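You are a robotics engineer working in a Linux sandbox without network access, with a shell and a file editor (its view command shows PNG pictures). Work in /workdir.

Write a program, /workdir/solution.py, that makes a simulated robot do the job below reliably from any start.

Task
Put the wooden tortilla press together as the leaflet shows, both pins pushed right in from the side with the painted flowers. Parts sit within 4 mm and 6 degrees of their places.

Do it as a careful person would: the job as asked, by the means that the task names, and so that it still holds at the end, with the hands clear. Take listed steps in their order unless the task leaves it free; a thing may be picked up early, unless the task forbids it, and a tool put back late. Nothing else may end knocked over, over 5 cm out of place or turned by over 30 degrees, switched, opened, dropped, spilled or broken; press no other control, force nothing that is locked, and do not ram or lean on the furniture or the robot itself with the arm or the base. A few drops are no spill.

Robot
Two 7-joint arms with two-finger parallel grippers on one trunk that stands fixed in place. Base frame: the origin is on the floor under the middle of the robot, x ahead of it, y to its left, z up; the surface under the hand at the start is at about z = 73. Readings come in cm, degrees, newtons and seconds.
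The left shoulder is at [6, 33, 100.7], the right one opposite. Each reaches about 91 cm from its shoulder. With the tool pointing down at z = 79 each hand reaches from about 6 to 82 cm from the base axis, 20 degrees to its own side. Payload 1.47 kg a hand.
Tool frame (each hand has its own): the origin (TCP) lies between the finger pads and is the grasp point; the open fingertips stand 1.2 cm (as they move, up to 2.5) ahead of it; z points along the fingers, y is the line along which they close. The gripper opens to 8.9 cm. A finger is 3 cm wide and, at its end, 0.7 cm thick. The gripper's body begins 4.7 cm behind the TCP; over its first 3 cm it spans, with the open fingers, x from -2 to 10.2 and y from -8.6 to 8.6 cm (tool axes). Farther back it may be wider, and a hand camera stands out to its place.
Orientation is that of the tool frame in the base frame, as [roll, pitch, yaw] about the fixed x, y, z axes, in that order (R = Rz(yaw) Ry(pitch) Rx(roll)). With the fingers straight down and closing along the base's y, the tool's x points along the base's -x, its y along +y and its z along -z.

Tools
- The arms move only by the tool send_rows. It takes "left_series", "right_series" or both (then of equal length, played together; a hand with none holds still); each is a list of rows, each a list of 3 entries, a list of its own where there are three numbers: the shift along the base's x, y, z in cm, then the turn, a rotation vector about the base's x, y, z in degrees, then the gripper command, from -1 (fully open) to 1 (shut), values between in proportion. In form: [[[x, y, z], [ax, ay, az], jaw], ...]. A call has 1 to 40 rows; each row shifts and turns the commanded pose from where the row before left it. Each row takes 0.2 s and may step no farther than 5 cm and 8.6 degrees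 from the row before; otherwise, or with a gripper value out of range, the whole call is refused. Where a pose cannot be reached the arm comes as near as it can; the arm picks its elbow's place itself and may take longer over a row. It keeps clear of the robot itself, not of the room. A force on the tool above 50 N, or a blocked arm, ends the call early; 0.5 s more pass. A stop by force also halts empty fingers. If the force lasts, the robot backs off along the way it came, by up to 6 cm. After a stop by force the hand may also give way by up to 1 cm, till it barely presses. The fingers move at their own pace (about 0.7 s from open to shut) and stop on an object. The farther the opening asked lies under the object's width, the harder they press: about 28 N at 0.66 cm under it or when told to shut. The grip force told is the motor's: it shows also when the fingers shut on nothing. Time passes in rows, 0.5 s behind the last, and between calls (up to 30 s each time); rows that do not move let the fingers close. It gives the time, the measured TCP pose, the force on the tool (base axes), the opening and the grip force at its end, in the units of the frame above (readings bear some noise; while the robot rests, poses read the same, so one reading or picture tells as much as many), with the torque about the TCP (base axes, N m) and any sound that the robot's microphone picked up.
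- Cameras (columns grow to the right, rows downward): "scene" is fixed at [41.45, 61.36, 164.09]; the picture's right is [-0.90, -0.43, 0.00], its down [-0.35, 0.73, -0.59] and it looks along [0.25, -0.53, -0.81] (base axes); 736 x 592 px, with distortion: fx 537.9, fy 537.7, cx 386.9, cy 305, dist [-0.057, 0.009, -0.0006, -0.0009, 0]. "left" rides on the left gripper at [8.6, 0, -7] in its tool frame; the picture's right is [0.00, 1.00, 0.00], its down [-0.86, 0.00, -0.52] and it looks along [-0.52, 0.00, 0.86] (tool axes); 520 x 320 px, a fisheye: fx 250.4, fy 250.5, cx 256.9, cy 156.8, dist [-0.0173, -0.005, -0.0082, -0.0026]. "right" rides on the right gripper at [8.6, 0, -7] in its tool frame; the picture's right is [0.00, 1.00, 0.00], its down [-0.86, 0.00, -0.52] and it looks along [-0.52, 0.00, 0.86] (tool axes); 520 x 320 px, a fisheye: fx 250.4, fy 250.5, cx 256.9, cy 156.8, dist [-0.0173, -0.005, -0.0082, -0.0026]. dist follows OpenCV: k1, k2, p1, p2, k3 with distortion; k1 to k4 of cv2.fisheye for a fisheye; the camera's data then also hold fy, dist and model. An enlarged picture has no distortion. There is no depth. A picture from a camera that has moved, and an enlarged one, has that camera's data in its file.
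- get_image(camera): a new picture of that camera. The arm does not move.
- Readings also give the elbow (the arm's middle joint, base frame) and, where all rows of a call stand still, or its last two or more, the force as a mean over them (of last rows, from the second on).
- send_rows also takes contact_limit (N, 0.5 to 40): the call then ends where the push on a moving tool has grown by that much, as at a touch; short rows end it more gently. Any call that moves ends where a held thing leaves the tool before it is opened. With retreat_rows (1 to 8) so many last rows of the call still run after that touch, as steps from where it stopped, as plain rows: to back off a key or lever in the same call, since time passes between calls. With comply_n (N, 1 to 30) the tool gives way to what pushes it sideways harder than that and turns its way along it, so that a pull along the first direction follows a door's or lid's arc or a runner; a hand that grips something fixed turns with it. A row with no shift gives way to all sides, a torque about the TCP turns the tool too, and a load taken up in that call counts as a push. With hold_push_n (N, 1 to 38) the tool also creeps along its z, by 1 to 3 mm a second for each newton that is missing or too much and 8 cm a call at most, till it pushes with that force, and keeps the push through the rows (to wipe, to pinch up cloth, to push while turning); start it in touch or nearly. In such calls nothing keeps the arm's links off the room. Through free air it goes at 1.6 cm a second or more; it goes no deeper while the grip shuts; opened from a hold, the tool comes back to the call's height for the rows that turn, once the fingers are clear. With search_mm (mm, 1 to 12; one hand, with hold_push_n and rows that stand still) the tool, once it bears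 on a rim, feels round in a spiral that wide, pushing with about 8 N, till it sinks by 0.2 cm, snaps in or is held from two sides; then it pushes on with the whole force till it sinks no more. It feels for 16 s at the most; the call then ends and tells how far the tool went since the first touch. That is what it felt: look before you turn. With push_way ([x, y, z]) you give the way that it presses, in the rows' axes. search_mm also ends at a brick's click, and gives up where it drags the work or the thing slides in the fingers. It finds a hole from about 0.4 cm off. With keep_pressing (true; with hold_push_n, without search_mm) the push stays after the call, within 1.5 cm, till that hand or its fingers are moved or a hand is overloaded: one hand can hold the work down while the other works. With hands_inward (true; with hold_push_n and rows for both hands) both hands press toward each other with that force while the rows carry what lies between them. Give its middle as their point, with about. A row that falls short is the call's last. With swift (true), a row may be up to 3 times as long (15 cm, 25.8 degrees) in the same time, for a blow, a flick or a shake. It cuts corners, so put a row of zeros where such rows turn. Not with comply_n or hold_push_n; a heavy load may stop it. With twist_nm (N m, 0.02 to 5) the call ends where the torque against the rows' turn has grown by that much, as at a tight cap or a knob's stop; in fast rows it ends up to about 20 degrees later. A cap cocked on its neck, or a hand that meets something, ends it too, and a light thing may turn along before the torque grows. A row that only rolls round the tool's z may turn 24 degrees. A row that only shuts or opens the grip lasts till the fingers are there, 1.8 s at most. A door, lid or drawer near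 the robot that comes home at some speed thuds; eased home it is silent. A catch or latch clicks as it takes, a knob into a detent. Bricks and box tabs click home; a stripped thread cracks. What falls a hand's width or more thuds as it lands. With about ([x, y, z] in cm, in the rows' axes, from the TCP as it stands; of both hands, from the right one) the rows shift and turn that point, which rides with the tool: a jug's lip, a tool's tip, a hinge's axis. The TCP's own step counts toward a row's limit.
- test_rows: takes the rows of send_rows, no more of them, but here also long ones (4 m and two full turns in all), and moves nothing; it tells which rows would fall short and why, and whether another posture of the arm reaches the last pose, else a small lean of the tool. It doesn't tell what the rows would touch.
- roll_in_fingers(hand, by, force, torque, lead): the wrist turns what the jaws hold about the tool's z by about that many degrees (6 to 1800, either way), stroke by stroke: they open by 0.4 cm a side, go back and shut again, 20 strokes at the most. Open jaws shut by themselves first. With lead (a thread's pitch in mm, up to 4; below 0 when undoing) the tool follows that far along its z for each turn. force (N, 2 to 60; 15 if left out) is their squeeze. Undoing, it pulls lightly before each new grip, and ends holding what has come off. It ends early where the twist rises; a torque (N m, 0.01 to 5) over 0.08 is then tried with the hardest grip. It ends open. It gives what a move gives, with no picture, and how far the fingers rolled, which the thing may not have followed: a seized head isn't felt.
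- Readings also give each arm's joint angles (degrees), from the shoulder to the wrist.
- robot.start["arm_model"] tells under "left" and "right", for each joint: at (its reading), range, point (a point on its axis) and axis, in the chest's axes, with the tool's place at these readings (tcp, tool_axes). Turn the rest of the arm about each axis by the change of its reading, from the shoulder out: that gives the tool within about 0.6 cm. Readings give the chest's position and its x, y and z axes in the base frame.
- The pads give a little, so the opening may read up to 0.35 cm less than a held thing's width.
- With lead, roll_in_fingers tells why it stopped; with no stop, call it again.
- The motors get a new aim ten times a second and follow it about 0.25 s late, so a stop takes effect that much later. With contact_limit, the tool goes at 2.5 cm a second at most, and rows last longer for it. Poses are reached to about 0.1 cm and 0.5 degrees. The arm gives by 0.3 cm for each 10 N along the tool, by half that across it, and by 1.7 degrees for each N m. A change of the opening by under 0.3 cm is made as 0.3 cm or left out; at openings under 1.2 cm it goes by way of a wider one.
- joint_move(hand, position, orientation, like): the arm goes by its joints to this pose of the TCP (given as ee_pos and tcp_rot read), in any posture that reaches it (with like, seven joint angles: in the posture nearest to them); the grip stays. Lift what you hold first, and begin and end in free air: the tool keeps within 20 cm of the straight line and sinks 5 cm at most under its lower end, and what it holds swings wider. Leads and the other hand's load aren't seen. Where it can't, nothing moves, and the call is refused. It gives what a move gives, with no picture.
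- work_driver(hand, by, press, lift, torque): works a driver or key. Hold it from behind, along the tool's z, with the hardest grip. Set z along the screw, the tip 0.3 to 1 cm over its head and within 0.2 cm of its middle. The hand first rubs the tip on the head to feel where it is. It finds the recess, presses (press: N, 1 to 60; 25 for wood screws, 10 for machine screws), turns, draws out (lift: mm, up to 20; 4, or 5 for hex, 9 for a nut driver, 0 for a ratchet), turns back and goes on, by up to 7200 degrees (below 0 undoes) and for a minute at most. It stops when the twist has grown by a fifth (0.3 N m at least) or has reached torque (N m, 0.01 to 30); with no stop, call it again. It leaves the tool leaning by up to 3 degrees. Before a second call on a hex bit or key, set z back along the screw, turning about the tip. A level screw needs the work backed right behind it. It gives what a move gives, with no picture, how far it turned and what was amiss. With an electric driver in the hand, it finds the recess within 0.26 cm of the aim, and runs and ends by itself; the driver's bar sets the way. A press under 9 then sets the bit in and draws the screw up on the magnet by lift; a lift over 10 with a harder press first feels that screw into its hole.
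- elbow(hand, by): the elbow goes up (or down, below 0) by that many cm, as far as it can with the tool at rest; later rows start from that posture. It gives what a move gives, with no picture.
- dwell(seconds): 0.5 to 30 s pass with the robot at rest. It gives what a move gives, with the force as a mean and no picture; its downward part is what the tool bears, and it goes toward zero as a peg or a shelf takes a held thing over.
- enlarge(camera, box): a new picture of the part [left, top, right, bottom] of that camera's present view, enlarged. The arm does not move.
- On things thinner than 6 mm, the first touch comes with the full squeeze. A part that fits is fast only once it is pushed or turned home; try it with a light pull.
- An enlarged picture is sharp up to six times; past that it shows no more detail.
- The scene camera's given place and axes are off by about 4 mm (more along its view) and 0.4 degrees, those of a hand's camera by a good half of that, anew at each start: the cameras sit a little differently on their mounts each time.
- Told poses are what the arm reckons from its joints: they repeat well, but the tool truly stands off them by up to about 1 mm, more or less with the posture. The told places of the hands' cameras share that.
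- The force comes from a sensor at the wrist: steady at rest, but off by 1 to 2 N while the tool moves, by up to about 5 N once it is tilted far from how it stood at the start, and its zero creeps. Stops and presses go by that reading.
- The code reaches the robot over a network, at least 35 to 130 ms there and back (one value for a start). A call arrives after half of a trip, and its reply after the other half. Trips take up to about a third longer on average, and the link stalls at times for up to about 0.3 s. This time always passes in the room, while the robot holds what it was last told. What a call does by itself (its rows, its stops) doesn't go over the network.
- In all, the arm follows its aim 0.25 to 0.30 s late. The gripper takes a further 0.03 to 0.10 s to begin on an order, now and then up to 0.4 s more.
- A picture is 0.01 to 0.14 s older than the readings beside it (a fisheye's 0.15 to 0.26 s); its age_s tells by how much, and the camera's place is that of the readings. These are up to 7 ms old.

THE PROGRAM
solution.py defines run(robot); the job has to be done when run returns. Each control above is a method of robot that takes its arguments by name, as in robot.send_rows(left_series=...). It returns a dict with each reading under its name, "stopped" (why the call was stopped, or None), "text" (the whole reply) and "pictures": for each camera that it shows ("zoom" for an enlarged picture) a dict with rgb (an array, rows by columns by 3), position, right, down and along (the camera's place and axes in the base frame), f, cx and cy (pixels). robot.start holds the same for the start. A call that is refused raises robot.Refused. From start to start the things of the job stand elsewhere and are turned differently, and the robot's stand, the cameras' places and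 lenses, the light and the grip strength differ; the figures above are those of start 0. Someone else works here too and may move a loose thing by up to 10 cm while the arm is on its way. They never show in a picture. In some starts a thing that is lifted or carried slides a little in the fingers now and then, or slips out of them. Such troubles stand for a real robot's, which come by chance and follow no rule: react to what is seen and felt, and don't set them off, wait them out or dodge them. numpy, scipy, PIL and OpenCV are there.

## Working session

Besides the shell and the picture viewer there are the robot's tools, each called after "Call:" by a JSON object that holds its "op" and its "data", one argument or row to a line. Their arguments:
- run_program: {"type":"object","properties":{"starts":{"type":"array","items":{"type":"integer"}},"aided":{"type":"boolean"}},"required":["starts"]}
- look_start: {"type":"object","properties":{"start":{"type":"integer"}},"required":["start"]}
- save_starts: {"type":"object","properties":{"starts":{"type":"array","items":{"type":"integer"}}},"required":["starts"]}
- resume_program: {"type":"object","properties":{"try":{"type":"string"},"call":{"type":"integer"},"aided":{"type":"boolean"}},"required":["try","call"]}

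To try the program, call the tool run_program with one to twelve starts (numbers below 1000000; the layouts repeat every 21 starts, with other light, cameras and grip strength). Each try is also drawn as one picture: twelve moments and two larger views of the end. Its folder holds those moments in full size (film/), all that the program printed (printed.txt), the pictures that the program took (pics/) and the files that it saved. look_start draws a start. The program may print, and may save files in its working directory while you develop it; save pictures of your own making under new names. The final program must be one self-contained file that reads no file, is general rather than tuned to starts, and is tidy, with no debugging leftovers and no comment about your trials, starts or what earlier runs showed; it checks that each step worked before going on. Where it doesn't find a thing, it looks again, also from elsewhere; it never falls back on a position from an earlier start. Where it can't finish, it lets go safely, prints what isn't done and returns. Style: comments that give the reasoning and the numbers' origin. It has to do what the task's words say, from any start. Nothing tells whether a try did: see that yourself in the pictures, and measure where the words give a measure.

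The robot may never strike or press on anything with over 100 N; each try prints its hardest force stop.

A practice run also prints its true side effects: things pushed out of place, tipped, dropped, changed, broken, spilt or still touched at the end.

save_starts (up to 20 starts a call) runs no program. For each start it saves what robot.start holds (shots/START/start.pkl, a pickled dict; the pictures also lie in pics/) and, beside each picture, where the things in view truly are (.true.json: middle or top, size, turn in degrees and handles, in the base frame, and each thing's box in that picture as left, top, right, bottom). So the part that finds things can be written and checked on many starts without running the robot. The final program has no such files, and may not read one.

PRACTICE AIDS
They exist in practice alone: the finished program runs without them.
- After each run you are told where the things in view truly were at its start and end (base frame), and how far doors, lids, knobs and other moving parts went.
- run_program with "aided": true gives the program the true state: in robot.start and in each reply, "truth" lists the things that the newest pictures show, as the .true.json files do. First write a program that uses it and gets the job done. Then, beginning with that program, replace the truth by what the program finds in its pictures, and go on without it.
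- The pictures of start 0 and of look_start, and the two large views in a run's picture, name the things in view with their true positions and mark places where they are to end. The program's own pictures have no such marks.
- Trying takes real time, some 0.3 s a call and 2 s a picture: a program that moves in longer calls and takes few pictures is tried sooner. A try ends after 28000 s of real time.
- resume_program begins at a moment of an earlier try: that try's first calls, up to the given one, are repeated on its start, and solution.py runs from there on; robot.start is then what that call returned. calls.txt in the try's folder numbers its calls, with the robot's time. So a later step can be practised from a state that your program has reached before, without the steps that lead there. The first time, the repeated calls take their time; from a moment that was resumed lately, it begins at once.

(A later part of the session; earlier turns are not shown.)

View /workdir/runs/002_start0/pics/001_zoom.png

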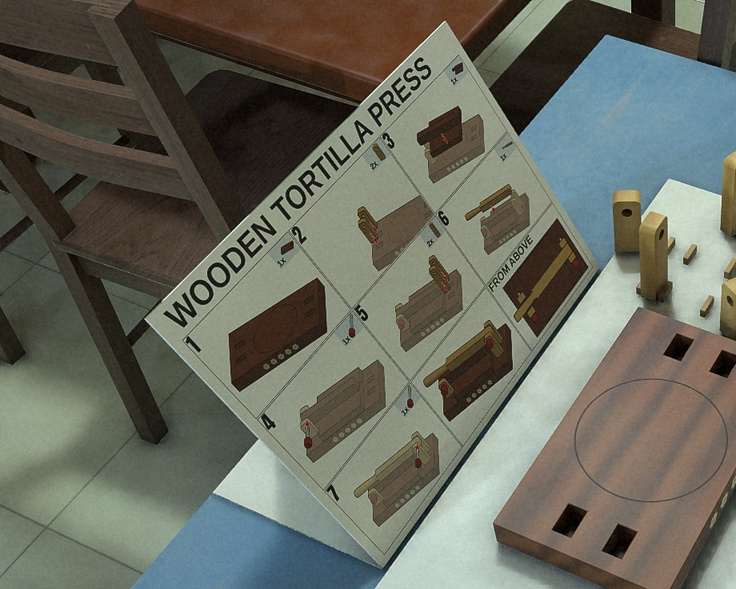

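View /workdir/runs/002_start0/pics/007_zoom.png

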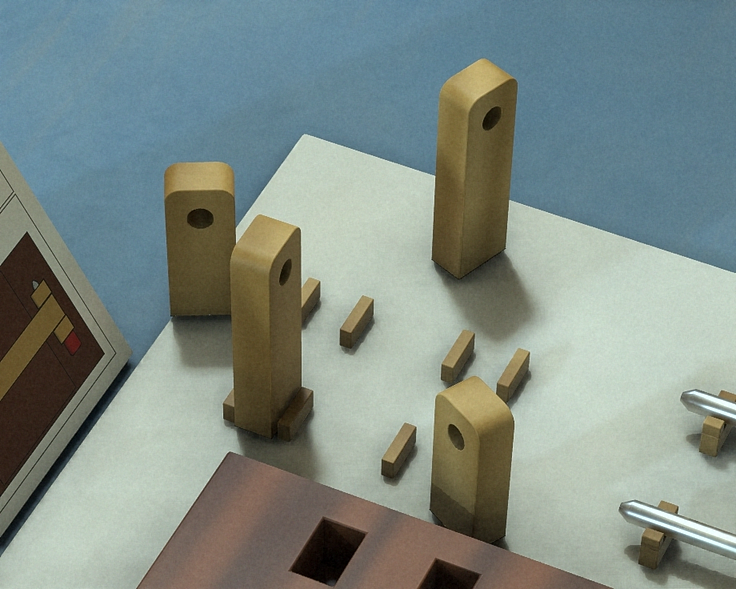

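View /workdir/runs/002_start0/pics/008_zoom.png

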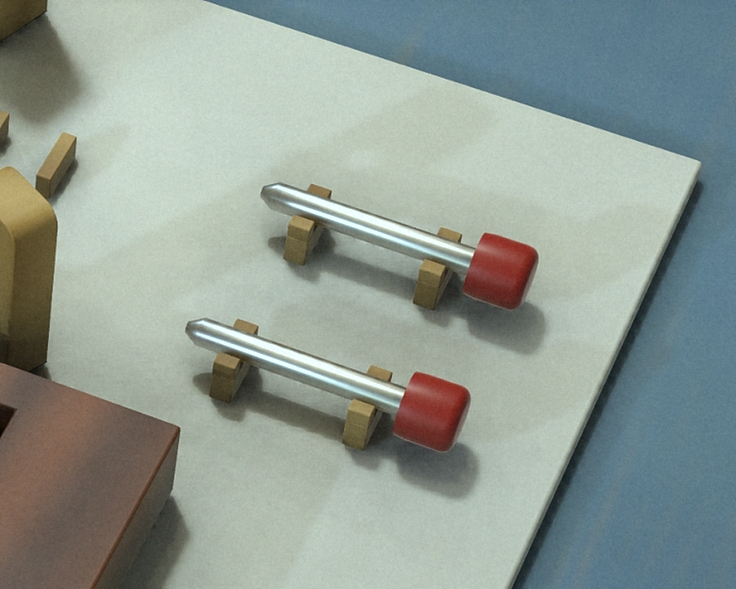

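View /workdir/runs/002_start0/pics/009_zoom.png

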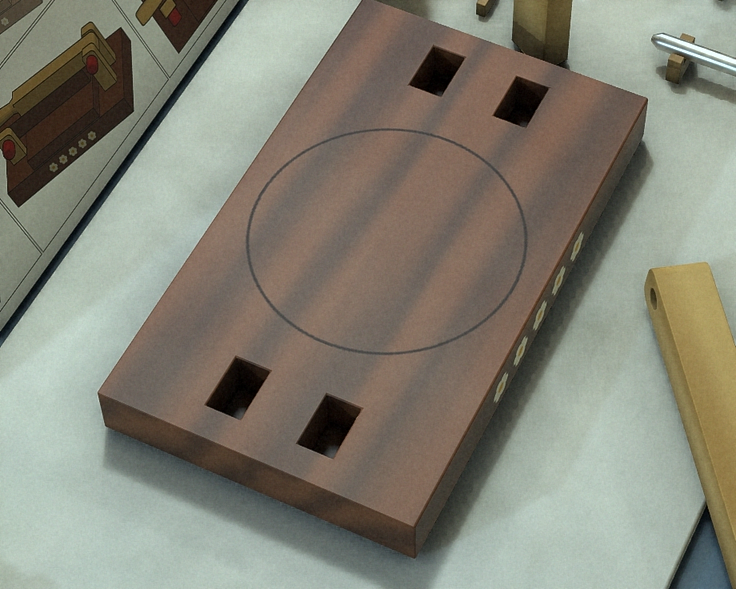

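View /workdir/runs/002_start0/pics/010_zoom.png

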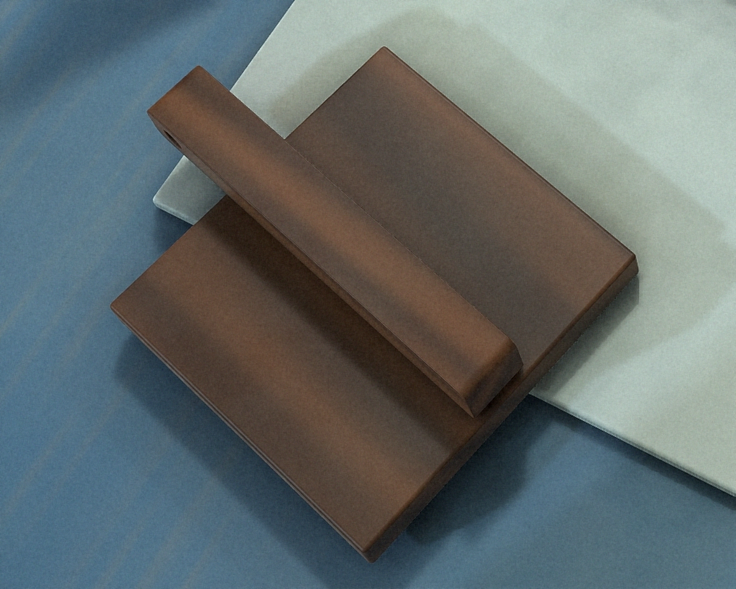

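View /workdir/runs/002_start0/pics/011_zoom.png

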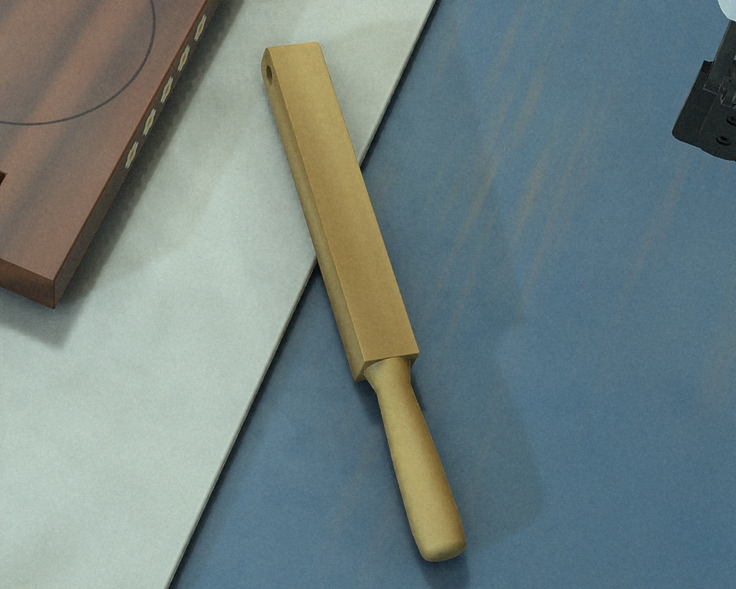

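View /workdir/runs/002_start0/film.png

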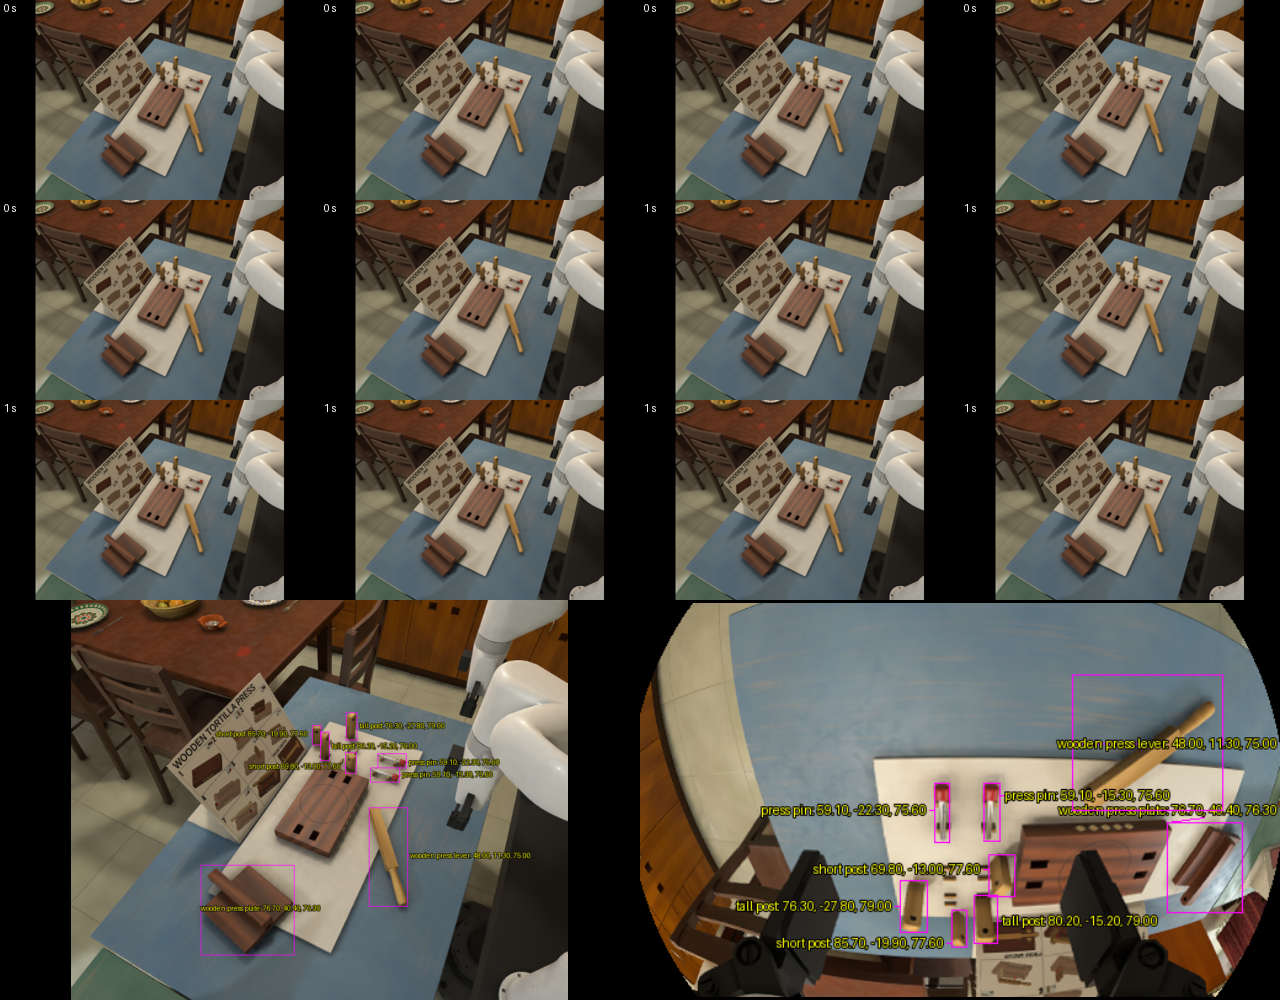

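```bash
cd /workdir; mkdir -p dev; cat > dev/leaf.py <<'EOF'
import cv2, json, numpy as np
d='runs/002_start0/pics/'
def K(n):
    j=json.load(open(d+n+'.json')); return np.array([[j['f'],0,j['cx']],[0,j['f'],j['cy']],[0,0,1]])
src=np.float32([[146,317],[445,20],[598,270],[383,567]])
W,H=1600,1150
Hm=cv2.getPerspectiveTransform(src,np.float32([[0,0],[W,0],[W,H],[0,H]]))
out=cv2.warpPerspective(cv2.imread(d+'001_zoom.png'),Hm,(W,H),flags=cv2.INTER_CUBIC)
for n in ['002','003','004','005','006']:
    im=cv2.imread(d+n+'_zoom.png')
    M=Hm@K('001_zoom')@np.linalg.inv(K(n+'_zoom'))
    w=cv2.warpPerspective(im,M,(W,H),flags=cv2.INTER_CUBIC); m=cv2.warpPerspective(np.ones(im.shape[:2],np.float32),M,(W,H))>0.999
    m=cv2.erode(m.astype(np.uint8),np.ones((5,5)))>0
    out[m]=w[m]
cv2.imwrite('dev/leaf.png',np.clip(out*1.5,0,255).astype(np.uint8))
EOF
python3 dev/leaf.py
cat > dev/mont.py <<'EOF'
import cv2, pickle, numpy as np
for g in range(5):
    ims=[]
    for s in range(g*4,g*4+4):
        st=pickle.load(open(f'shots/{s}/start.pkl','rb'))
        im=st['pictures']['scene']['rgb'][:,:,::-1].copy()
        cv2.putText(im,str(s),(10,30),0,1,(0,255,255),2)
        ims.append(im)
    cv2.imwrite(f'dev/m{g}.png',np.vstack([np.hstack(ims[:2]),np.hstack(ims[2:])]))
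EOF
python3 dev/mont.py
python3 - <<'EOF'
import json,pickle
for s in range(20):
    st=pickle.load(open(f'/workdir/shots/{s}/start.pkl','rb'))
    print(s, st['pictures']['scene']['position'], st['left_ee_pos'], st['right_ee_pos'], st['chest position'])
    for t in json.load(open(f'/workdir/shots/{s}/pics/000_scene.true.json'))['things']:
        print('   ',t['name'],t['centre'],t['size'],t['yaw'],t['tilt'],t['foot_top_z'])
EOF
```

```text
0 [ 41.45  61.36 164.09] [36.13, 15.05, 109.72] [41.44, -20.61, 106.73] [0.0, 0.01, 100.71]
    short post [69.8, -13.0, 77.6] [3.0, 1.8, 7.5] 150.0 0 [73.9, 81.4]
    short post [85.7, -19.9, 77.6] [3.0, 1.8, 7.5] 28.0 0 [73.9, 81.4]
    tall post [76.3, -27.8, 79.0] [3.0, 1.8, 10.2] 68.0 0 [73.9, 84.1]
    tall post [80.2, -15.2, 79.0] [3.0, 1.8, 10.2] -90.0 0 [73.9, 84.1]
    wooden press plate [76.7, 40.4, 76.3] [21.0, 16.4, 4.8] 166.0 0 [73.9, 78.7]
    wooden press lever [48.0, 11.3, 75.0] [29.7, 3.0, 2.6] -53.0 5 [72.7, 77.2]
    press pin [59.1, -15.3, 75.6] [2.3, 2.3, 9.8] -90.0 90 [74.2, 76.9]
    press pin [59.1, -22.3, 75.6] [2.3, 2.3, 9.8] -90.0 90 [74.2, 76.9]
1 [ 37.09  11.83 180.24] [36.69, 13.72, 109.17] [42.27, -18.83, 103.61] [-0.02, -0.0, 100.7]
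    short post [72.7, -15.2, 77.6] [3.0, 1.8, 7.5] -90.0 0 [73.9, 81.4]
    short post [84.9, -27.3, 77.6] [3.0, 1.8, 7.5] 64.0 0 [73.9, 81.4]
    tall post [76.6, -30.4, 79.0] [3.0, 1.8, 10.2] -60.0 0 [73.9, 84.1]
    tall post [82.8, -6.4, 79.0] [3.0, 1.8, 10.2] -89.0 0 [73.9, 84.1]
    wooden press plate [71.2, 32.6, 76.3] [21.0, 16.4, 4.8] 161.0 0 [73.9, 78.7]
    wooden press lever [50.5, 14.5, 75.2] [29.7, 3.0, 2.6] 72.0 0 [73.9, 76.5]
    press pin [59.1, -15.3, 75.6] [2.3, 2.3, 9.8] -90.0 90 [74.2, 76.9]
    press pin [59.1, -22.3, 75.6] [2.3, 2.3, 9.8] -90.0 90 [74.2, 76.9]
2 [ 39.25  -3.57 178.35] [41.7, 20.07, 105.84] [35.83, -15.84, 109.54] [-0.0, 0.01, 100.69]
    short post [71.3, -8.6, 77.6] [3.0, 1.8, 7.5] 6.0 0 [73.9, 81.4]
    short post [66.5, -25.9, 77.6] [3.0, 1.8, 7.5] -13.0 0 [73.9, 81.4]
    tall post [71.0, -22.1, 79.0] [3.0, 1.8, 10.2] 12.0 0 [73.9, 84.1]
    tall post [79.0, -4.6, 79.0] [3.0, 1.8, 10.2] -69.0 0 [73.9, 84.1]
    wooden press plate [67.0, 40.4, 76.3] [21.0, 16.4, 4.8] 67.0 0 [73.9, 78.7]
    wooden press lever [38.5, 15.6, 74.3] [29.7, 3.0, 2.6] -81.0 0 [73.0, 75.6]
    press pin [54.1, -10.3, 75.6] [2.3, 2.3, 9.8] -90.0 90 [74.2, 76.9]
    press pin [54.1, -17.3, 75.6] [2.3, 2.3, 9.8] -90.0 90 [74.2, 76.9]
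    wooden press base [65.7, 9.8, 75.6] [29.0, 17.2, 3.4] -90.0 0 [73.9, 77.3]
    press board [63.7, 9.8, 74.3] [74.0, 36.0, 2.7] -90.0 0 [73.0, 75.7]
3 [ 21.93  -5.5  210.01] [37.45, 11.61, 107.61] [44.43, -30.75, 105.53] [0.0, -0.01, 100.7]
    short post [65.2, -18.0, 77.6] [3.0, 1.8, 7.5] -172.0 0 [73.9, 81.4]
    short post [72.2, -35.3, 77.6] [3.0, 1.8, 7.5] -37.0 0 [73.9, 81.4]
    tall post [65.7, -33.7, 79.0] [3.0, 1.8, 10.2] -112.0 0 [73.9, 84.1]
    tall post [71.1, -19.7, 79.0] [3.0, 1.8, 10.2] -14.0 0 [73.9, 84.1]
    wooden press plate [65.9, 26.3, 76.3] [21.0, 16.4, 4.8] 0.0 0 [73.9, 78.7]
    wooden press lever [41.4, -1.9, 74.3] [29.7, 3.0, 2.6] 99.0 0 [73.0, 75.6]
    press pin [54.1, -20.3, 75.6] [2.3, 2.3, 9.8] -90.0 90 [74.2, 76.9]
    press pin [54.1, -27.3, 75.6] [2.3, 2.3, 9.8] -90.0 90 [74.2, 76.9]
    wooden press base [65.7, -0.2, 75.6] [29.0, 17.2, 3.4] -90.0 0 [73.9, 77.3]
    press board [63.7, -0.2, 74.3] [74.0, 36.0, 2.7] -90.0 0 [73.0, 75.7]
4 [ 40.96   6.34 174.53] [51.58, 9.97, 99.16] [43.92, -30.18, 104.64] [-0.01, -0.02, 100.7]
    short post [67.7, -25.2, 77.6] [3.0, 1.8, 7.5] -90.0 0 [73.9, 81.4]
    short post [63.0, -26.3, 77.6] [3.0, 1.8, 7.5] 105.0 0 [73.9, 81.4]
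    tall post [63.4, -35.0, 79.0] [3.0, 1.8, 10.2] -14.0 0 [73.9, 84.1]
    tall post [71.8, -24.2, 79.0] [3.0, 1.8, 10.2] -47.0 0 [73.9, 84.1]
    wooden press plate [64.0, 22.0, 76.3] [21.0, 16.4, 4.8] 17.0 0 [73.9, 78.7]
    wooden press lever [46.9, -7.5, 75.2] [29.7, 3.0, 2.6] -66.0 0 [73.9, 76.5]
    press pin [54.1, -25.3, 75.6] [2.3, 2.3, 9.8] -90.0 90 [74.2, 76.9]
    press pin [54.1, -32.3, 75.6] [2.3, 2.3, 9.8] -90.0 90 [74.2, 76.9]
    wooden press base [65.7, -5.2, 75.6] [29.0, 17.2, 3.4] -90.0 0 [73.9, 77.3]
    press board [63.7, -5.2, 74.3] [74.0, 36.0, 2.7] -90.0 0 [73.0, 75.7]
5 [ 34.87  21.06 175.59] [45.59, 8.03, 99.31] [44.9, -31.31, 104.28] [0.0, 0.0, 100.7]
    short post [67.7, -20.2, 77.6] [3.0, 1.8, 7.5] -90.0 0 [73.9, 81.4]
    short post [70.1, -32.4, 77.6] [3.0, 1.8, 7.5] -89.0 0 [73.9, 81.4]
    tall post [76.6, -32.6, 79.0] [3.0, 1.8, 10.2] -130.0 0 [73.9, 84.1]
    tall post [77.8, -13.7, 79.0] [3.0, 1.8, 10.2] -128.0 0 [73.9, 84.1]
    wooden press plate [65.9, 26.3, 76.3] [21.0, 16.4, 4.8] 0.0 0 [73.9, 78.7]
    wooden press lever [42.8, 4.1, 75.0] [29.7, 3.0, 2.6] 128.0 4 [73.0, 77.0]
    press pin [54.1, -20.3, 75.6] [2.3, 2.3, 9.8] -90.0 90 [74.2, 76.9]
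    press pin [54.1, -27.3, 75.6] [2.3, 2.3, 9.8] -90.0 90 [74.2, 76.9]
    wooden press base [65.7, -0.2, 75.6] [29.0, 17.2, 3.4] -90.0 0 [73.9, 77.3]
    press board [63.7, -0.2, 74.3] [74.0, 36.0, 2.7] -90.0 0 [73.0, 75.7]
6 [ 35.19  -4.61 179.7 ] [38.11, 8.98, 106.77] [37.92, -26.48, 107.14] [0.02, 0.0, 100.69]
    short post [63.7, -18.7, 77.6] [3.0, 1.8, 7.5] -69.0 0 [73.9, 81.4]
    short post [63.0, -36.3, 77.6] [3.0, 1.8, 7.5] 100.0 0 [73.9, 81.4]
    tall post [69.6, -35.4, 79.0] [3.0, 1.8, 10.2] -102.0 0 [73.9, 84.1]
    tall post [78.3, -13.5, 79.0] [3.0, 1.8, 10.2] -119.0 0 [73.9, 84.1]
    wooden press plate [63.6, 31.3, 76.3] [21.0, 16.4, 4.8] 140.0 0 [73.9, 78.7]
    wooden press lever [49.7, -0.9, 75.2] [29.7, 3.0, 2.6] -107.0 0 [73.9, 76.5]
    press pin [54.1, -20.3, 75.6] [2.3, 2.3, 9.8] -90.0 90 [74.2, 76.9]
    press pin [54.1, -27.3, 75.6] [2.3, 2.3, 9.8] -90.0 90 [74.2, 76.9]
    wooden press base [65.7, -0.2, 75.6] [29.0, 17.2, 3.4] -90.0 0 [73.9, 77.3]
    press board [63.7, -0.2, 74.3] [74.0, 36.0, 2.7] -90.0 0 [73.0, 75.7]
7 [ 29.39  10.46 180.81] [37.99, 9.7, 107.17] [41.88, -19.81, 105.77] [0.02, 0.0, 100.7]
    short post [67.7, -20.2, 77.6] [3.0, 1.8, 7.5] -90.0 0 [73.9, 81.4]
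    short post [62.7, -27.3, 77.6] [3.0, 1.8, 7.5] -161.0 0 [73.9, 81.4]
    tall post [78.1, -28.9, 79.0] [3.0, 1.8, 10.2] 0.0 0 [73.9, 84.1]
    tall post [78.3, -9.8, 79.0] [3.0, 1.8, 10.2] -48.0 0 [73.9, 84.1]
    wooden press plate [64.3, 33.9, 76.3] [21.0, 16.4, 4.8] -92.0 0 [73.9, 78.7]
    wooden press lever [31.5, -6.6, 74.3] [29.7, 3.0, 2.6] -68.0 0 [73.0, 75.6]
    press pin [54.1, -20.3, 75.6] [2.3, 2.3, 9.8] -90.0 90 [74.2, 76.9]
    press pin [54.1, -27.3, 75.6] [2.3, 2.3, 9.8] -90.0 90 [74.2, 76.9]
    wooden press base [65.7, -0.2, 75.6] [29.0, 17.2, 3.4] -90.0 0 [73.9, 77.3]
    press board [63.7, -0.2, 74.3] [74.0, 36.0, 2.7] -90.0 0 [73.0, 75.7]
8 [ 32.62  -9.17 194.8 ] [44.98, 10.62, 102.28] [31.1, -64.19, 102.78] [0.01, -0.02, 100.71]
    short post [64.5, -21.9, 77.6] [3.0, 1.8, 7.5] -121.0 0 [73.9, 81.4]
    short post [87.6, -35.2, 73.9] [3.0, 1.8, 7.5] 84.0 90 [73.0, 74.8]
    tall post [77.1, -32.1, 79.0] [3.0, 1.8, 10.2] -12.0 0 [73.9, 84.1]
    tall post [77.8, -3.5, 79.0] [3.0, 1.8, 10.2] -6.0 0 [73.9, 84.1]
    wooden press plate [68.0, 28.8, 76.3] [21.0, 16.4, 4.8] -119.0 0 [73.9, 78.7]
    wooden press lever [47.9, 4.1, 75.2] [29.7, 3.0, 2.6] 77.0 0 [73.9, 76.5]
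    press pin [54.1, -20.3, 75.6] [2.3, 2.3, 9.8] -90.0 90 [74.2, 76.9]
    press pin [54.1, -27.3, 75.6] [2.3, 2.3, 9.8] -90.0 90 [74.2, 76.9]
    wooden press base [65.7, -0.2, 75.6] [29.0, 17.2, 3.4] -90.0 0 [73.9, 77.3]
    press board [63.7, -0.2, 74.3] [74.0, 36.0, 2.7] -90.0 0 [73.0, 75.7]
9 [ 39.03  17.24 181.51] [38.79, 5.12, 109.78] [41.35, -27.01, 108.56] [0.01, -0.01, 100.7]
    short post [71.5, -25.0, 77.6] [3.0, 1.8, 7.5] 88.0 0 [73.9, 81.4]
    short post [74.3, -38.8, 77.6] [3.0, 1.8, 7.5] 149.0 0 [73.9, 81.4]
    tall post [80.4, -31.8, 79.0] [3.0, 1.8, 10.2] 35.0 0 [73.9, 84.1]
    tall post [77.3, -21.7, 79.0] [3.0, 1.8, 10.2] 79.0 0 [73.9, 84.1]
    wooden press plate [67.3, 26.5, 76.3] [21.0, 16.4, 4.8] 41.0 0 [73.9, 78.7]
    wooden press lever [47.3, 10.1, 75.2] [29.7, 3.0, 2.6] -78.0 0 [73.9, 76.5]
    press pin [54.1, -25.3, 75.6] [2.3, 2.3, 9.8] -90.0 90 [74.2, 76.9]
    press pin [54.1, -32.3, 75.6] [2.3, 2.3, 9.8] -90.0 90 [74.2, 76.9]
    wooden press base [65.7, -5.2, 75.6] [29.0, 17.2, 3.4] -90.0 0 [73.9, 77.3]
10 [ 24.09   1.6  177.89] [45.51, 8.43, 101.94] [46.09, -29.35, 102.48] [-0.01, 0.02, 100.71]
    short post [64.4, -21.9, 77.6] [3.0, 1.8, 7.5] 75.0 0 [73.9, 81.4]
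    short post [71.3, -35.8, 77.6] [3.0, 1.8, 7.5] 58.0 0 [73.9, 81.4]
    tall post [66.6, -33.8, 79.0] [3.0, 1.8, 10.2] -152.0 0 [73.9, 84.1]
    tall post [71.5, -20.6, 79.0] [3.0, 1.8, 10.2] -62.0 0 [73.9, 84.1]
    wooden press plate [71.8, 31.9, 76.3] [21.0, 16.4, 4.8] 175.0 0 [73.9, 78.7]
    wooden press lever [34.1, -9.8, 74.3] [29.7, 3.0, 2.6] 127.0 0 [73.0, 75.6]
    press pin [54.1, -20.3, 75.6] [2.3, 2.3, 9.8] -90.0 90 [74.2, 76.9]
    press pin [54.1, -27.3, 75.6] [2.3, 2.3, 9.8] -90.0 90 [74.2, 76.9]
    wooden press base [65.7, -0.2, 75.6] [29.0, 17.2, 3.4] -90.0 0 [73.9, 77.3]
    press board [63.7, -0.2, 74.3] [74.0, 36.0, 2.7] -90.0 0 [73.0, 75.7]
11 [ 33.76 -40.67 188.13] [42.72, 17.72, 103.84] [33.89, -61.78, 107.84] [-0.01, -0.02, 100.72]
    short post [77.4, 3.7, 77.6] [3.0, 1.8, 7.5] 15.0 0 [73.9, 81.4]
    short post [66.9, -34.1, 77.6] [3.0, 1.8, 7.5] -165.0 0 [73.9, 81.4]
    tall post [75.6, -30.2, 79.0] [3.0, 1.8, 10.2] -38.0 0 [73.9, 84.1]
    tall post [72.2, -22.5, 79.0] [3.0, 1.8, 10.2] 148.0 0 [73.9, 84.1]
    wooden press plate [67.0, 28.1, 76.3] [21.0, 16.4, 4.8] 76.0 0 [73.9, 78.7]
    wooden press lever [51.1, -2.6, 75.2] [29.7, 3.0, 2.6] -90.0 0 [73.9, 76.5]
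    press pin [54.1, -20.3, 75.6] [2.3, 2.3, 9.8] -90.0 90 [74.2, 76.9]
    press pin [54.1, -27.3, 75.6] [2.3, 2.3, 9.8] -90.0 90 [74.2, 76.9]
    wooden press base [65.7, -0.2, 75.6] [29.0, 17.2, 3.4] -90.0 0 [73.9, 77.3]
    press board [63.7, -0.2, 74.3] [74.0, 36.0, 2.7] -90.0 0 [73.0, 75.7]
12 [  4.91 -88.35 215.43] [43.61, 15.62, 100.11] [42.55, -18.3, 102.97] [-0.02, 0.01, 100.7]
    short post [70.6, -14.6, 77.6] [3.0, 1.8, 7.5] -89.0 0 [73.9, 81.4]
    short post [80.1, -21.0, 77.6] [3.0, 1.8, 7.5] 119.0 0 [73.9, 81.4]
    tall post [74.3, -27.0, 79.0] [3.0, 1.8, 10.2] -139.0 0 [73.9, 84.1]
    tall post [79.2, -8.1, 79.0] [3.0, 1.8, 10.2] 55.0 0 [73.9, 84.1]
    wooden press plate [71.7, 36.0, 76.3] [21.0, 16.4, 4.8] 91.0 0 [73.9, 78.7]
    wooden press lever [47.2, 12.1, 75.2] [29.7, 3.0, 2.6] -110.0 0 [73.9, 76.5]
    press pin [54.1, -15.3, 75.6] [2.3, 2.3, 9.8] -90.0 90 [74.2, 76.9]
    press pin [54.1, -22.3, 75.6] [2.3, 2.3, 9.8] -90.0 90 [74.2, 76.9]
    wooden press base [65.7, 4.8, 75.6] [29.0, 17.2, 3.4] -90.0 0 [73.9, 77.3]
    press board [63.7, 4.8, 74.3] [74.0, 36.0, 2.7] -90.0 0 [73.0, 75.7]
13 [ 20.64 -83.29 180.5 ] [45.64, 7.63, 103.72] [42.97, -32.23, 102.77] [0.0, -0.02, 100.7]
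    short post [67.7, -25.2, 77.6] [3.0, 1.8, 7.5] -90.0 0 [73.9, 81.4]
    short post [63.2, -41.8, 77.6] [3.0, 1.8, 7.5] -12.0 0 [73.9, 81.4]
    tall post [69.0, -40.5, 79.0] [3.0, 1.8, 10.2] 8.0 0 [73.9, 84.1]
    tall post [78.2, -15.2, 79.0] [3.0, 1.8, 10.2] 169.0 0 [73.9, 84.1]
    wooden press plate [66.6, 30.3, 76.3] [21.0, 16.4, 4.8] -57.0 0 [73.9, 78.7]
    wooden press lever [42.3, -4.0, 74.8] [29.7, 3.0, 2.6] 65.0 6 [72.7, 77.0]
    press pin [54.1, -25.3, 75.6] [2.3, 2.3, 9.8] -90.0 90 [74.2, 76.9]
    press pin [54.1, -32.3, 75.6] [2.3, 2.3, 9.8] -90.0 90 [74.2, 76.9]
    wooden press base [65.7, -5.2, 75.6] [29.0, 17.2, 3.4] -90.0 0 [73.9, 77.3]
    press board [63.7, -5.2, 74.3] [74.0, 36.0, 2.7] -90.0 0 [73.0, 75.7]
14 [ 38.15   4.48 181.91] [38.58, 6.51, 109.44] [38.55, -25.61, 108.62] [-0.01, 0.0, 100.68]
    short post [64.2, -19.2, 77.6] [3.0, 1.8, 7.5] -74.0 0 [73.9, 81.4]
    short post [65.2, -30.8, 77.6] [3.0, 1.8, 7.5] -58.0 0 [73.9, 81.4]
    tall post [71.6, -37.0, 79.0] [3.0, 1.8, 10.2] -179.0 0 [73.9, 84.1]
    tall post [77.4, -17.4, 79.0] [3.0, 1.8, 10.2] -66.0 0 [73.9, 84.1]
    wooden press plate [66.8, 31.1, 76.3] [21.0, 16.4, 4.8] -121.0 0 [73.9, 78.7]
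    wooden press lever [38.1, -7.4, 74.3] [29.7, 3.0, 2.6] 79.0 0 [73.0, 75.6]
    press pin [54.1, -20.3, 75.6] [2.3, 2.3, 9.8] -90.0 90 [74.2, 76.9]
    press pin [54.1, -27.3, 75.6] [2.3, 2.3, 9.8] -90.0 90 [74.2, 76.9]
    wooden press base [65.7, -0.2, 75.6] [29.0, 17.2, 3.4] -90.0 0 [73.9, 77.3]
    press board [63.7, -0.2, 74.3] [74.0, 36.0, 2.7] -90.0 0 [73.0, 75.7]
15 [ 27.27  -5.85 181.56] [38.91, 4.24, 109.76] [37.75, -26.75, 106.98] [0.01, -0.0, 100.69]
    short post [70.9, -28.3, 77.6] [3.0, 1.8, 7.5] -162.0 0 [73.9, 81.4]
    short post [63.9, -40.8, 77.6] [3.0, 1.8, 7.5] -97.0 0 [73.9, 81.4]
    tall post [76.7, -45.9, 79.0] [3.0, 1.8, 10.2] -2.0 0 [73.9, 84.1]
    tall post [79.5, -16.8, 79.0] [3.0, 1.8, 10.2] -104.0 0 [73.9, 84.1]
    wooden press plate [68.8, 22.1, 76.3] [21.0, 16.4, 4.8] -104.0 0 [73.9, 78.7]
    wooden press lever [47.1, -12.4, 75.2] [29.7, 3.0, 2.6] 75.0 0 [73.9, 76.5]
    press pin [54.1, -30.3, 75.6] [2.3, 2.3, 9.8] -90.0 90 [74.2, 76.9]
    press pin [54.1, -37.3, 75.6] [2.3, 2.3, 9.8] -90.0 90 [74.2, 76.9]
16 [ 40.12  12.69 183.13] [45.28, 9.23, 104.31] [48.01, -22.09, 100.14] [-0.02, 0.01, 100.7]
    short post [72.7, -20.2, 77.6] [3.0, 1.8, 7.5] -90.0 0 [73.9, 81.4]
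    short post [85.5, -29.8, 77.6] [3.0, 1.8, 7.5] 135.0 0 [73.9, 81.4]
    tall post [69.7, -30.3, 79.0] [3.0, 1.8, 10.2] 83.0 0 [73.9, 84.1]
    tall post [68.6, -19.9, 79.0] [3.0, 1.8, 10.2] -20.0 0 [73.9, 84.1]
    wooden press plate [71.4, 29.8, 76.3] [21.0, 16.4, 4.8] -13.0 0 [73.9, 78.7]
    wooden press lever [43.8, -5.7, 74.9] [29.7, 3.0, 2.6] -16.0 3 [72.8, 76.9]
    press pin [59.1, -20.3, 75.6] [2.3, 2.3, 9.8] -90.0 90 [74.2, 76.9]
    press pin [59.1, -27.3, 75.6] [2.3, 2.3, 9.8] -90.0 90 [74.2, 76.9]
    wooden press base [70.7, -0.2, 75.6] [29.0, 17.2, 3.4] -90.0 0 [73.9, 77.3]
    press board [68.7, -0.2, 74.3] [74.0, 36.0, 2.7] -90.0 0 [73.0, 75.7]
17 [ 38.86  21.6  177.78] [49.2, 20.42, 98.99] [42.24, -18.93, 101.59] [0.01, -0.0, 100.71]
    short post [79.1, -6.6, 77.6] [3.0, 1.8, 7.5] -52.0 0 [73.9, 81.4]
    short post [71.8, -29.3, 77.6] [3.0, 1.8, 7.5] -128.0 0 [73.9, 81.4]
    tall post [66.9, -32.3, 79.0] [3.0, 1.8, 10.2] 33.0 0 [73.9, 84.1]
    tall post [75.2, -20.2, 79.0] [3.0, 1.8, 10.2] -90.0 0 [73.9, 84.1]
    wooden press plate [66.9, 32.4, 76.3] [21.0, 16.4, 4.8] 118.0 0 [73.9, 78.7]
    wooden press lever [43.9, 7.1, 74.8] [29.7, 3.0, 2.6] 83.0 14 [72.7, 76.8]
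    press pin [54.1, -20.3, 75.6] [2.3, 2.3, 9.8] -90.0 90 [74.2, 76.9]
    press pin [54.1, -27.3, 75.6] [2.3, 2.3, 9.8] -90.0 90 [74.2, 76.9]
    wooden press base [65.7, -0.2, 75.6] [29.0, 17.2, 3.4] -90.0 0 [73.9, 77.3]
    press board [63.7, -0.2, 74.3] [74.0, 36.0, 2.7] -90.0 0 [73.0, 75.7]
18 [ 35.09  16.73 177.23] [50.1, 10.01, 99.19] [37.71, -26.8, 108.43] [0.02, -0.01, 100.69]
    short post [77.5, -6.5, 77.6] [3.0, 1.8, 7.5] 102.0 0 [73.9, 81.4]
    short post [69.6, -43.8, 77.6] [3.0, 1.8, 7.5] -86.0 0 [73.9, 81.4]
    tall post [74.5, -40.3, 79.0] [3.0, 1.8, 10.2] -36.0 0 [73.9, 84.1]
    tall post [75.2, -30.2, 79.0] [3.0, 1.8, 10.2] -90.0 0 [73.9, 84.1]
    wooden press plate [61.7, 22.3, 76.3] [21.0, 16.4, 4.8] 107.0 0 [73.9, 78.7]
    wooden press lever [43.2, -21.8, 74.6] [29.7, 3.0, 2.6] -85.0 7 [72.7, 76.6]
    press pin [54.1, -30.3, 75.6] [2.3, 2.3, 9.8] -90.0 90 [74.2, 76.9]
    press pin [54.1, -37.3, 75.6] [2.3, 2.3, 9.8] -90.0 90 [74.2, 76.9]
    wooden press base [65.7, -10.2, 75.6] [29.0, 17.2, 3.4] -90.0 0 [73.9, 77.3]
    press board [63.7, -10.2, 74.3] [74.0, 36.0, 2.7] -90.0 0 [73.0, 75.7]
19 [ 40.27   4.96 180.19] [37.94, 9.7, 107.04] [38.28, -25.96, 107.8] [-0.0, 0.0, 100.7]
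    short post [70.4, -21.9, 77.6] [3.0, 1.8, 7.5] -125.0 0 [73.9, 81.4]
    short post [69.6, -34.9, 77.6] [3.0, 1.8, 7.5] 149.0 0 [73.9, 81.4]
    tall post [79.3, -26.2, 79.0] [3.0, 1.8, 10.2] -138.0 0 [73.9, 84.1]
    tall post [75.2, -20.2, 79.0] [3.0, 1.8, 10.2] -90.0 0 [73.9, 84.1]
    wooden press plate [61.9, 29.4, 76.3] [21.0, 16.4, 4.8] 86.0 0 [73.9, 78.7]
    wooden press lever [46.3, -2.4, 75.2] [29.7, 3.0, 2.6] -62.0 0 [73.9, 76.5]
    press pin [54.1, -20.3, 75.6] [2.3, 2.3, 9.8] -90.0 90 [74.2, 76.9]
    press pin [54.1, -27.3, 75.6] [2.3, 2.3, 9.8] -90.0 90 [74.2, 76.9]
    wooden press base [65.7, -0.2, 75.6] [29.0, 17.2, 3.4] -90.0 0 [73.9, 77.3]
    press board [63.7, -0.2, 74.3] [74.0, 36.0, 2.7] -90.0 0 [73.0, 75.7]
```

View /workdir/dev/leaf.png

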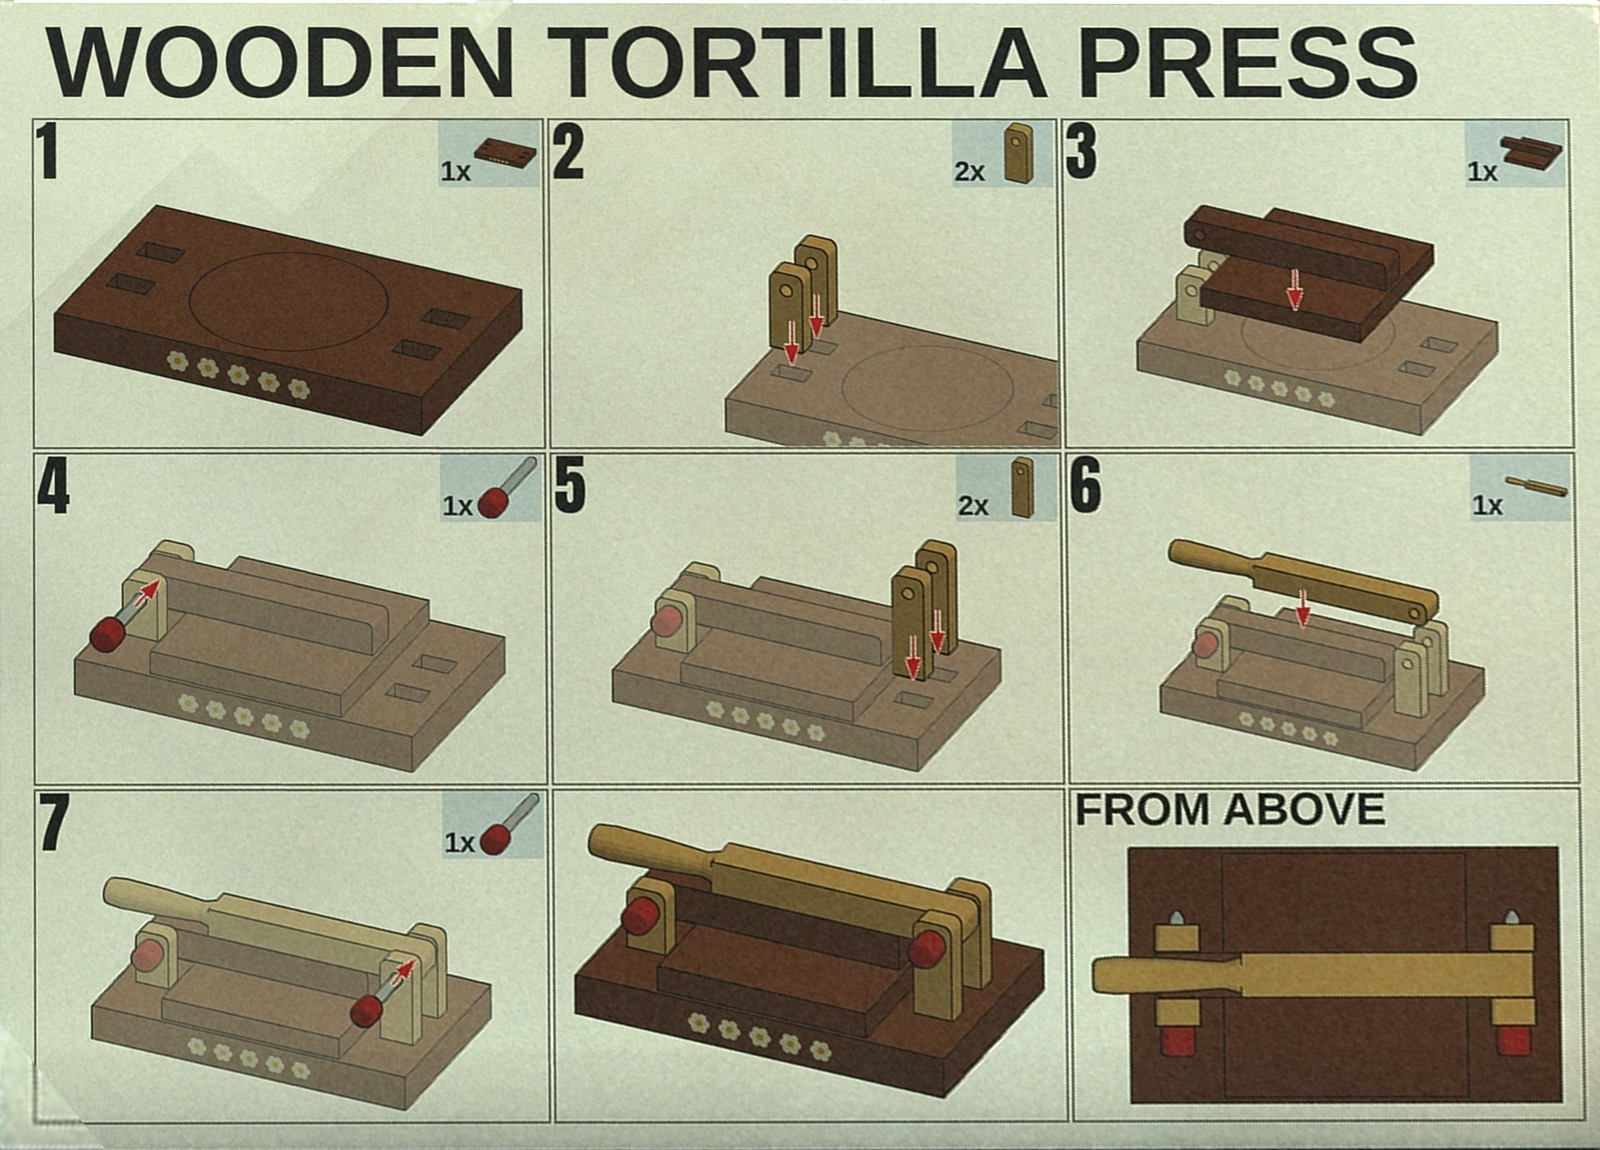

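View /workdir/dev/m0.png

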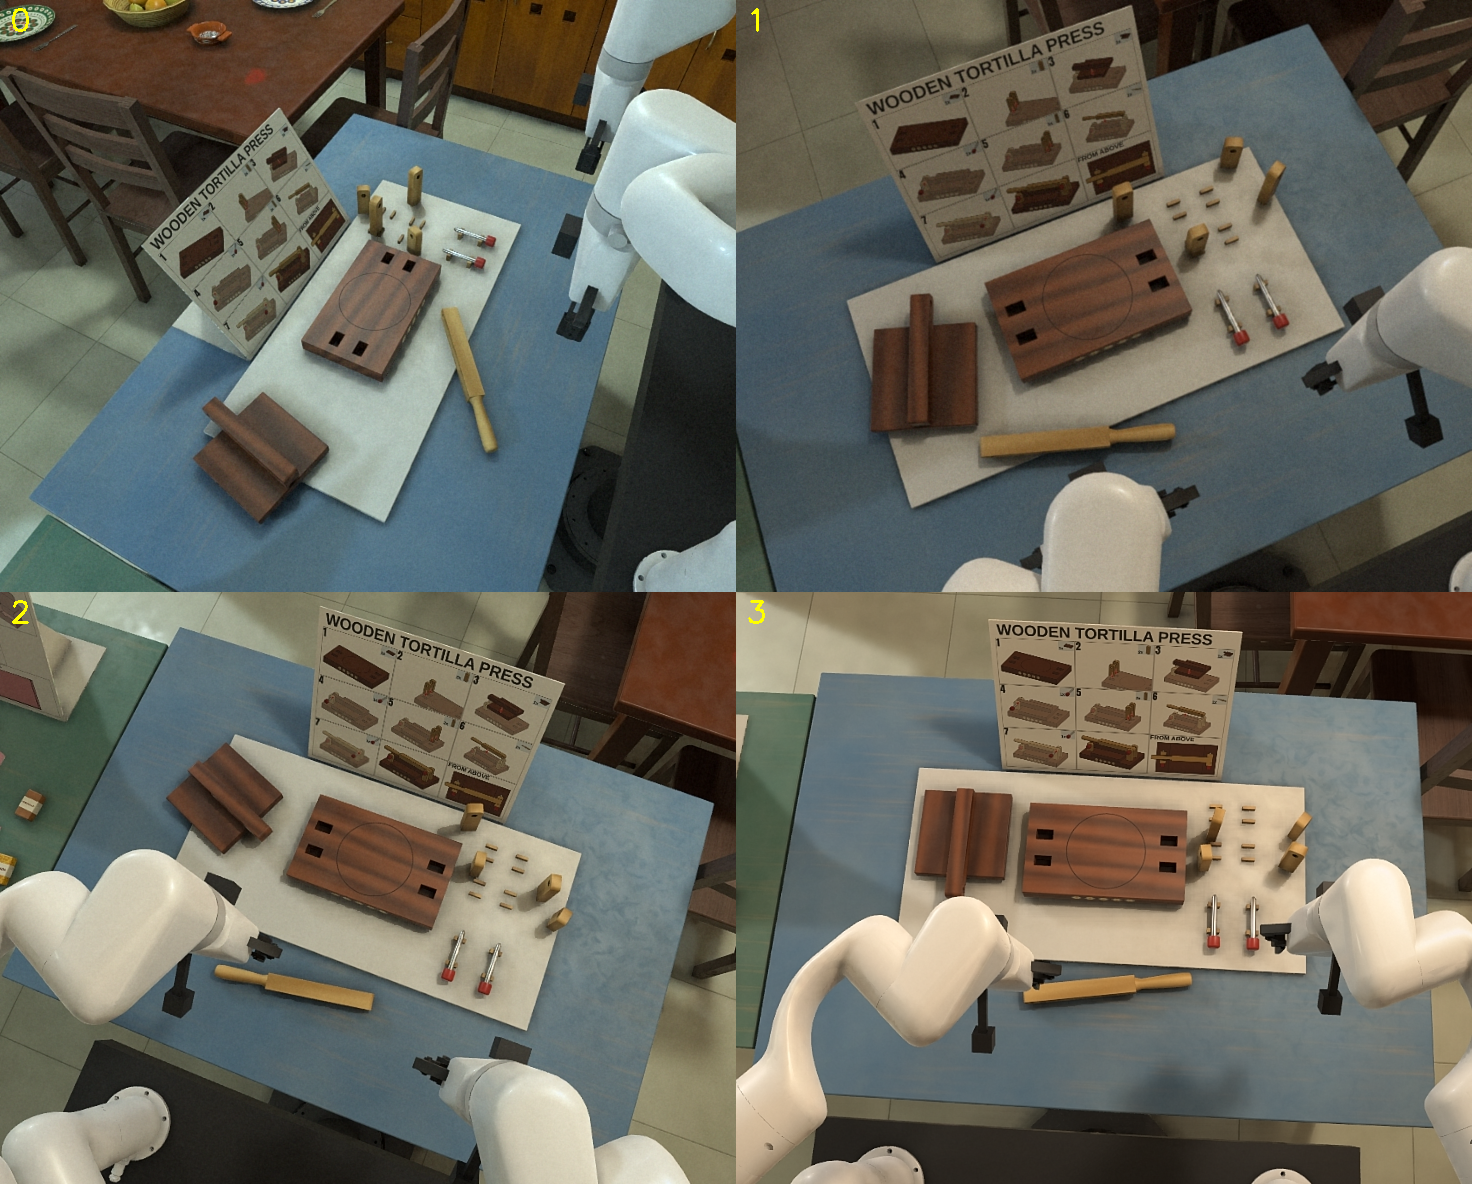

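```bash
cd /workdir; cat > dev/mont.py <<'EOF'
import cv2, pickle, numpy as np
for g,ss in enumerate([range(4,12),range(12,20)]):
    ims=[]
    for s in ss:
        st=pickle.load(open(f'shots/{s}/start.pkl','rb'))
        im=st['pictures']['scene']['rgb'][:,:,::-1].copy()
        cv2.putText(im,str(s),(10,30),0,1,(0,255,255),2)
        ims.append(cv2.resize(im,None,fx=.66,fy=.66,interpolation=cv2.INTER_AREA))
    ims.append(ims[0]*0)
    cv2.imwrite(f'dev/m{g}.png',np.vstack([np.hstack(ims[:3]),np.hstack(ims[3:6]),np.hstack(ims[6:])]))
EOF
python3 dev/mont.py
```

```text
(no output)
```

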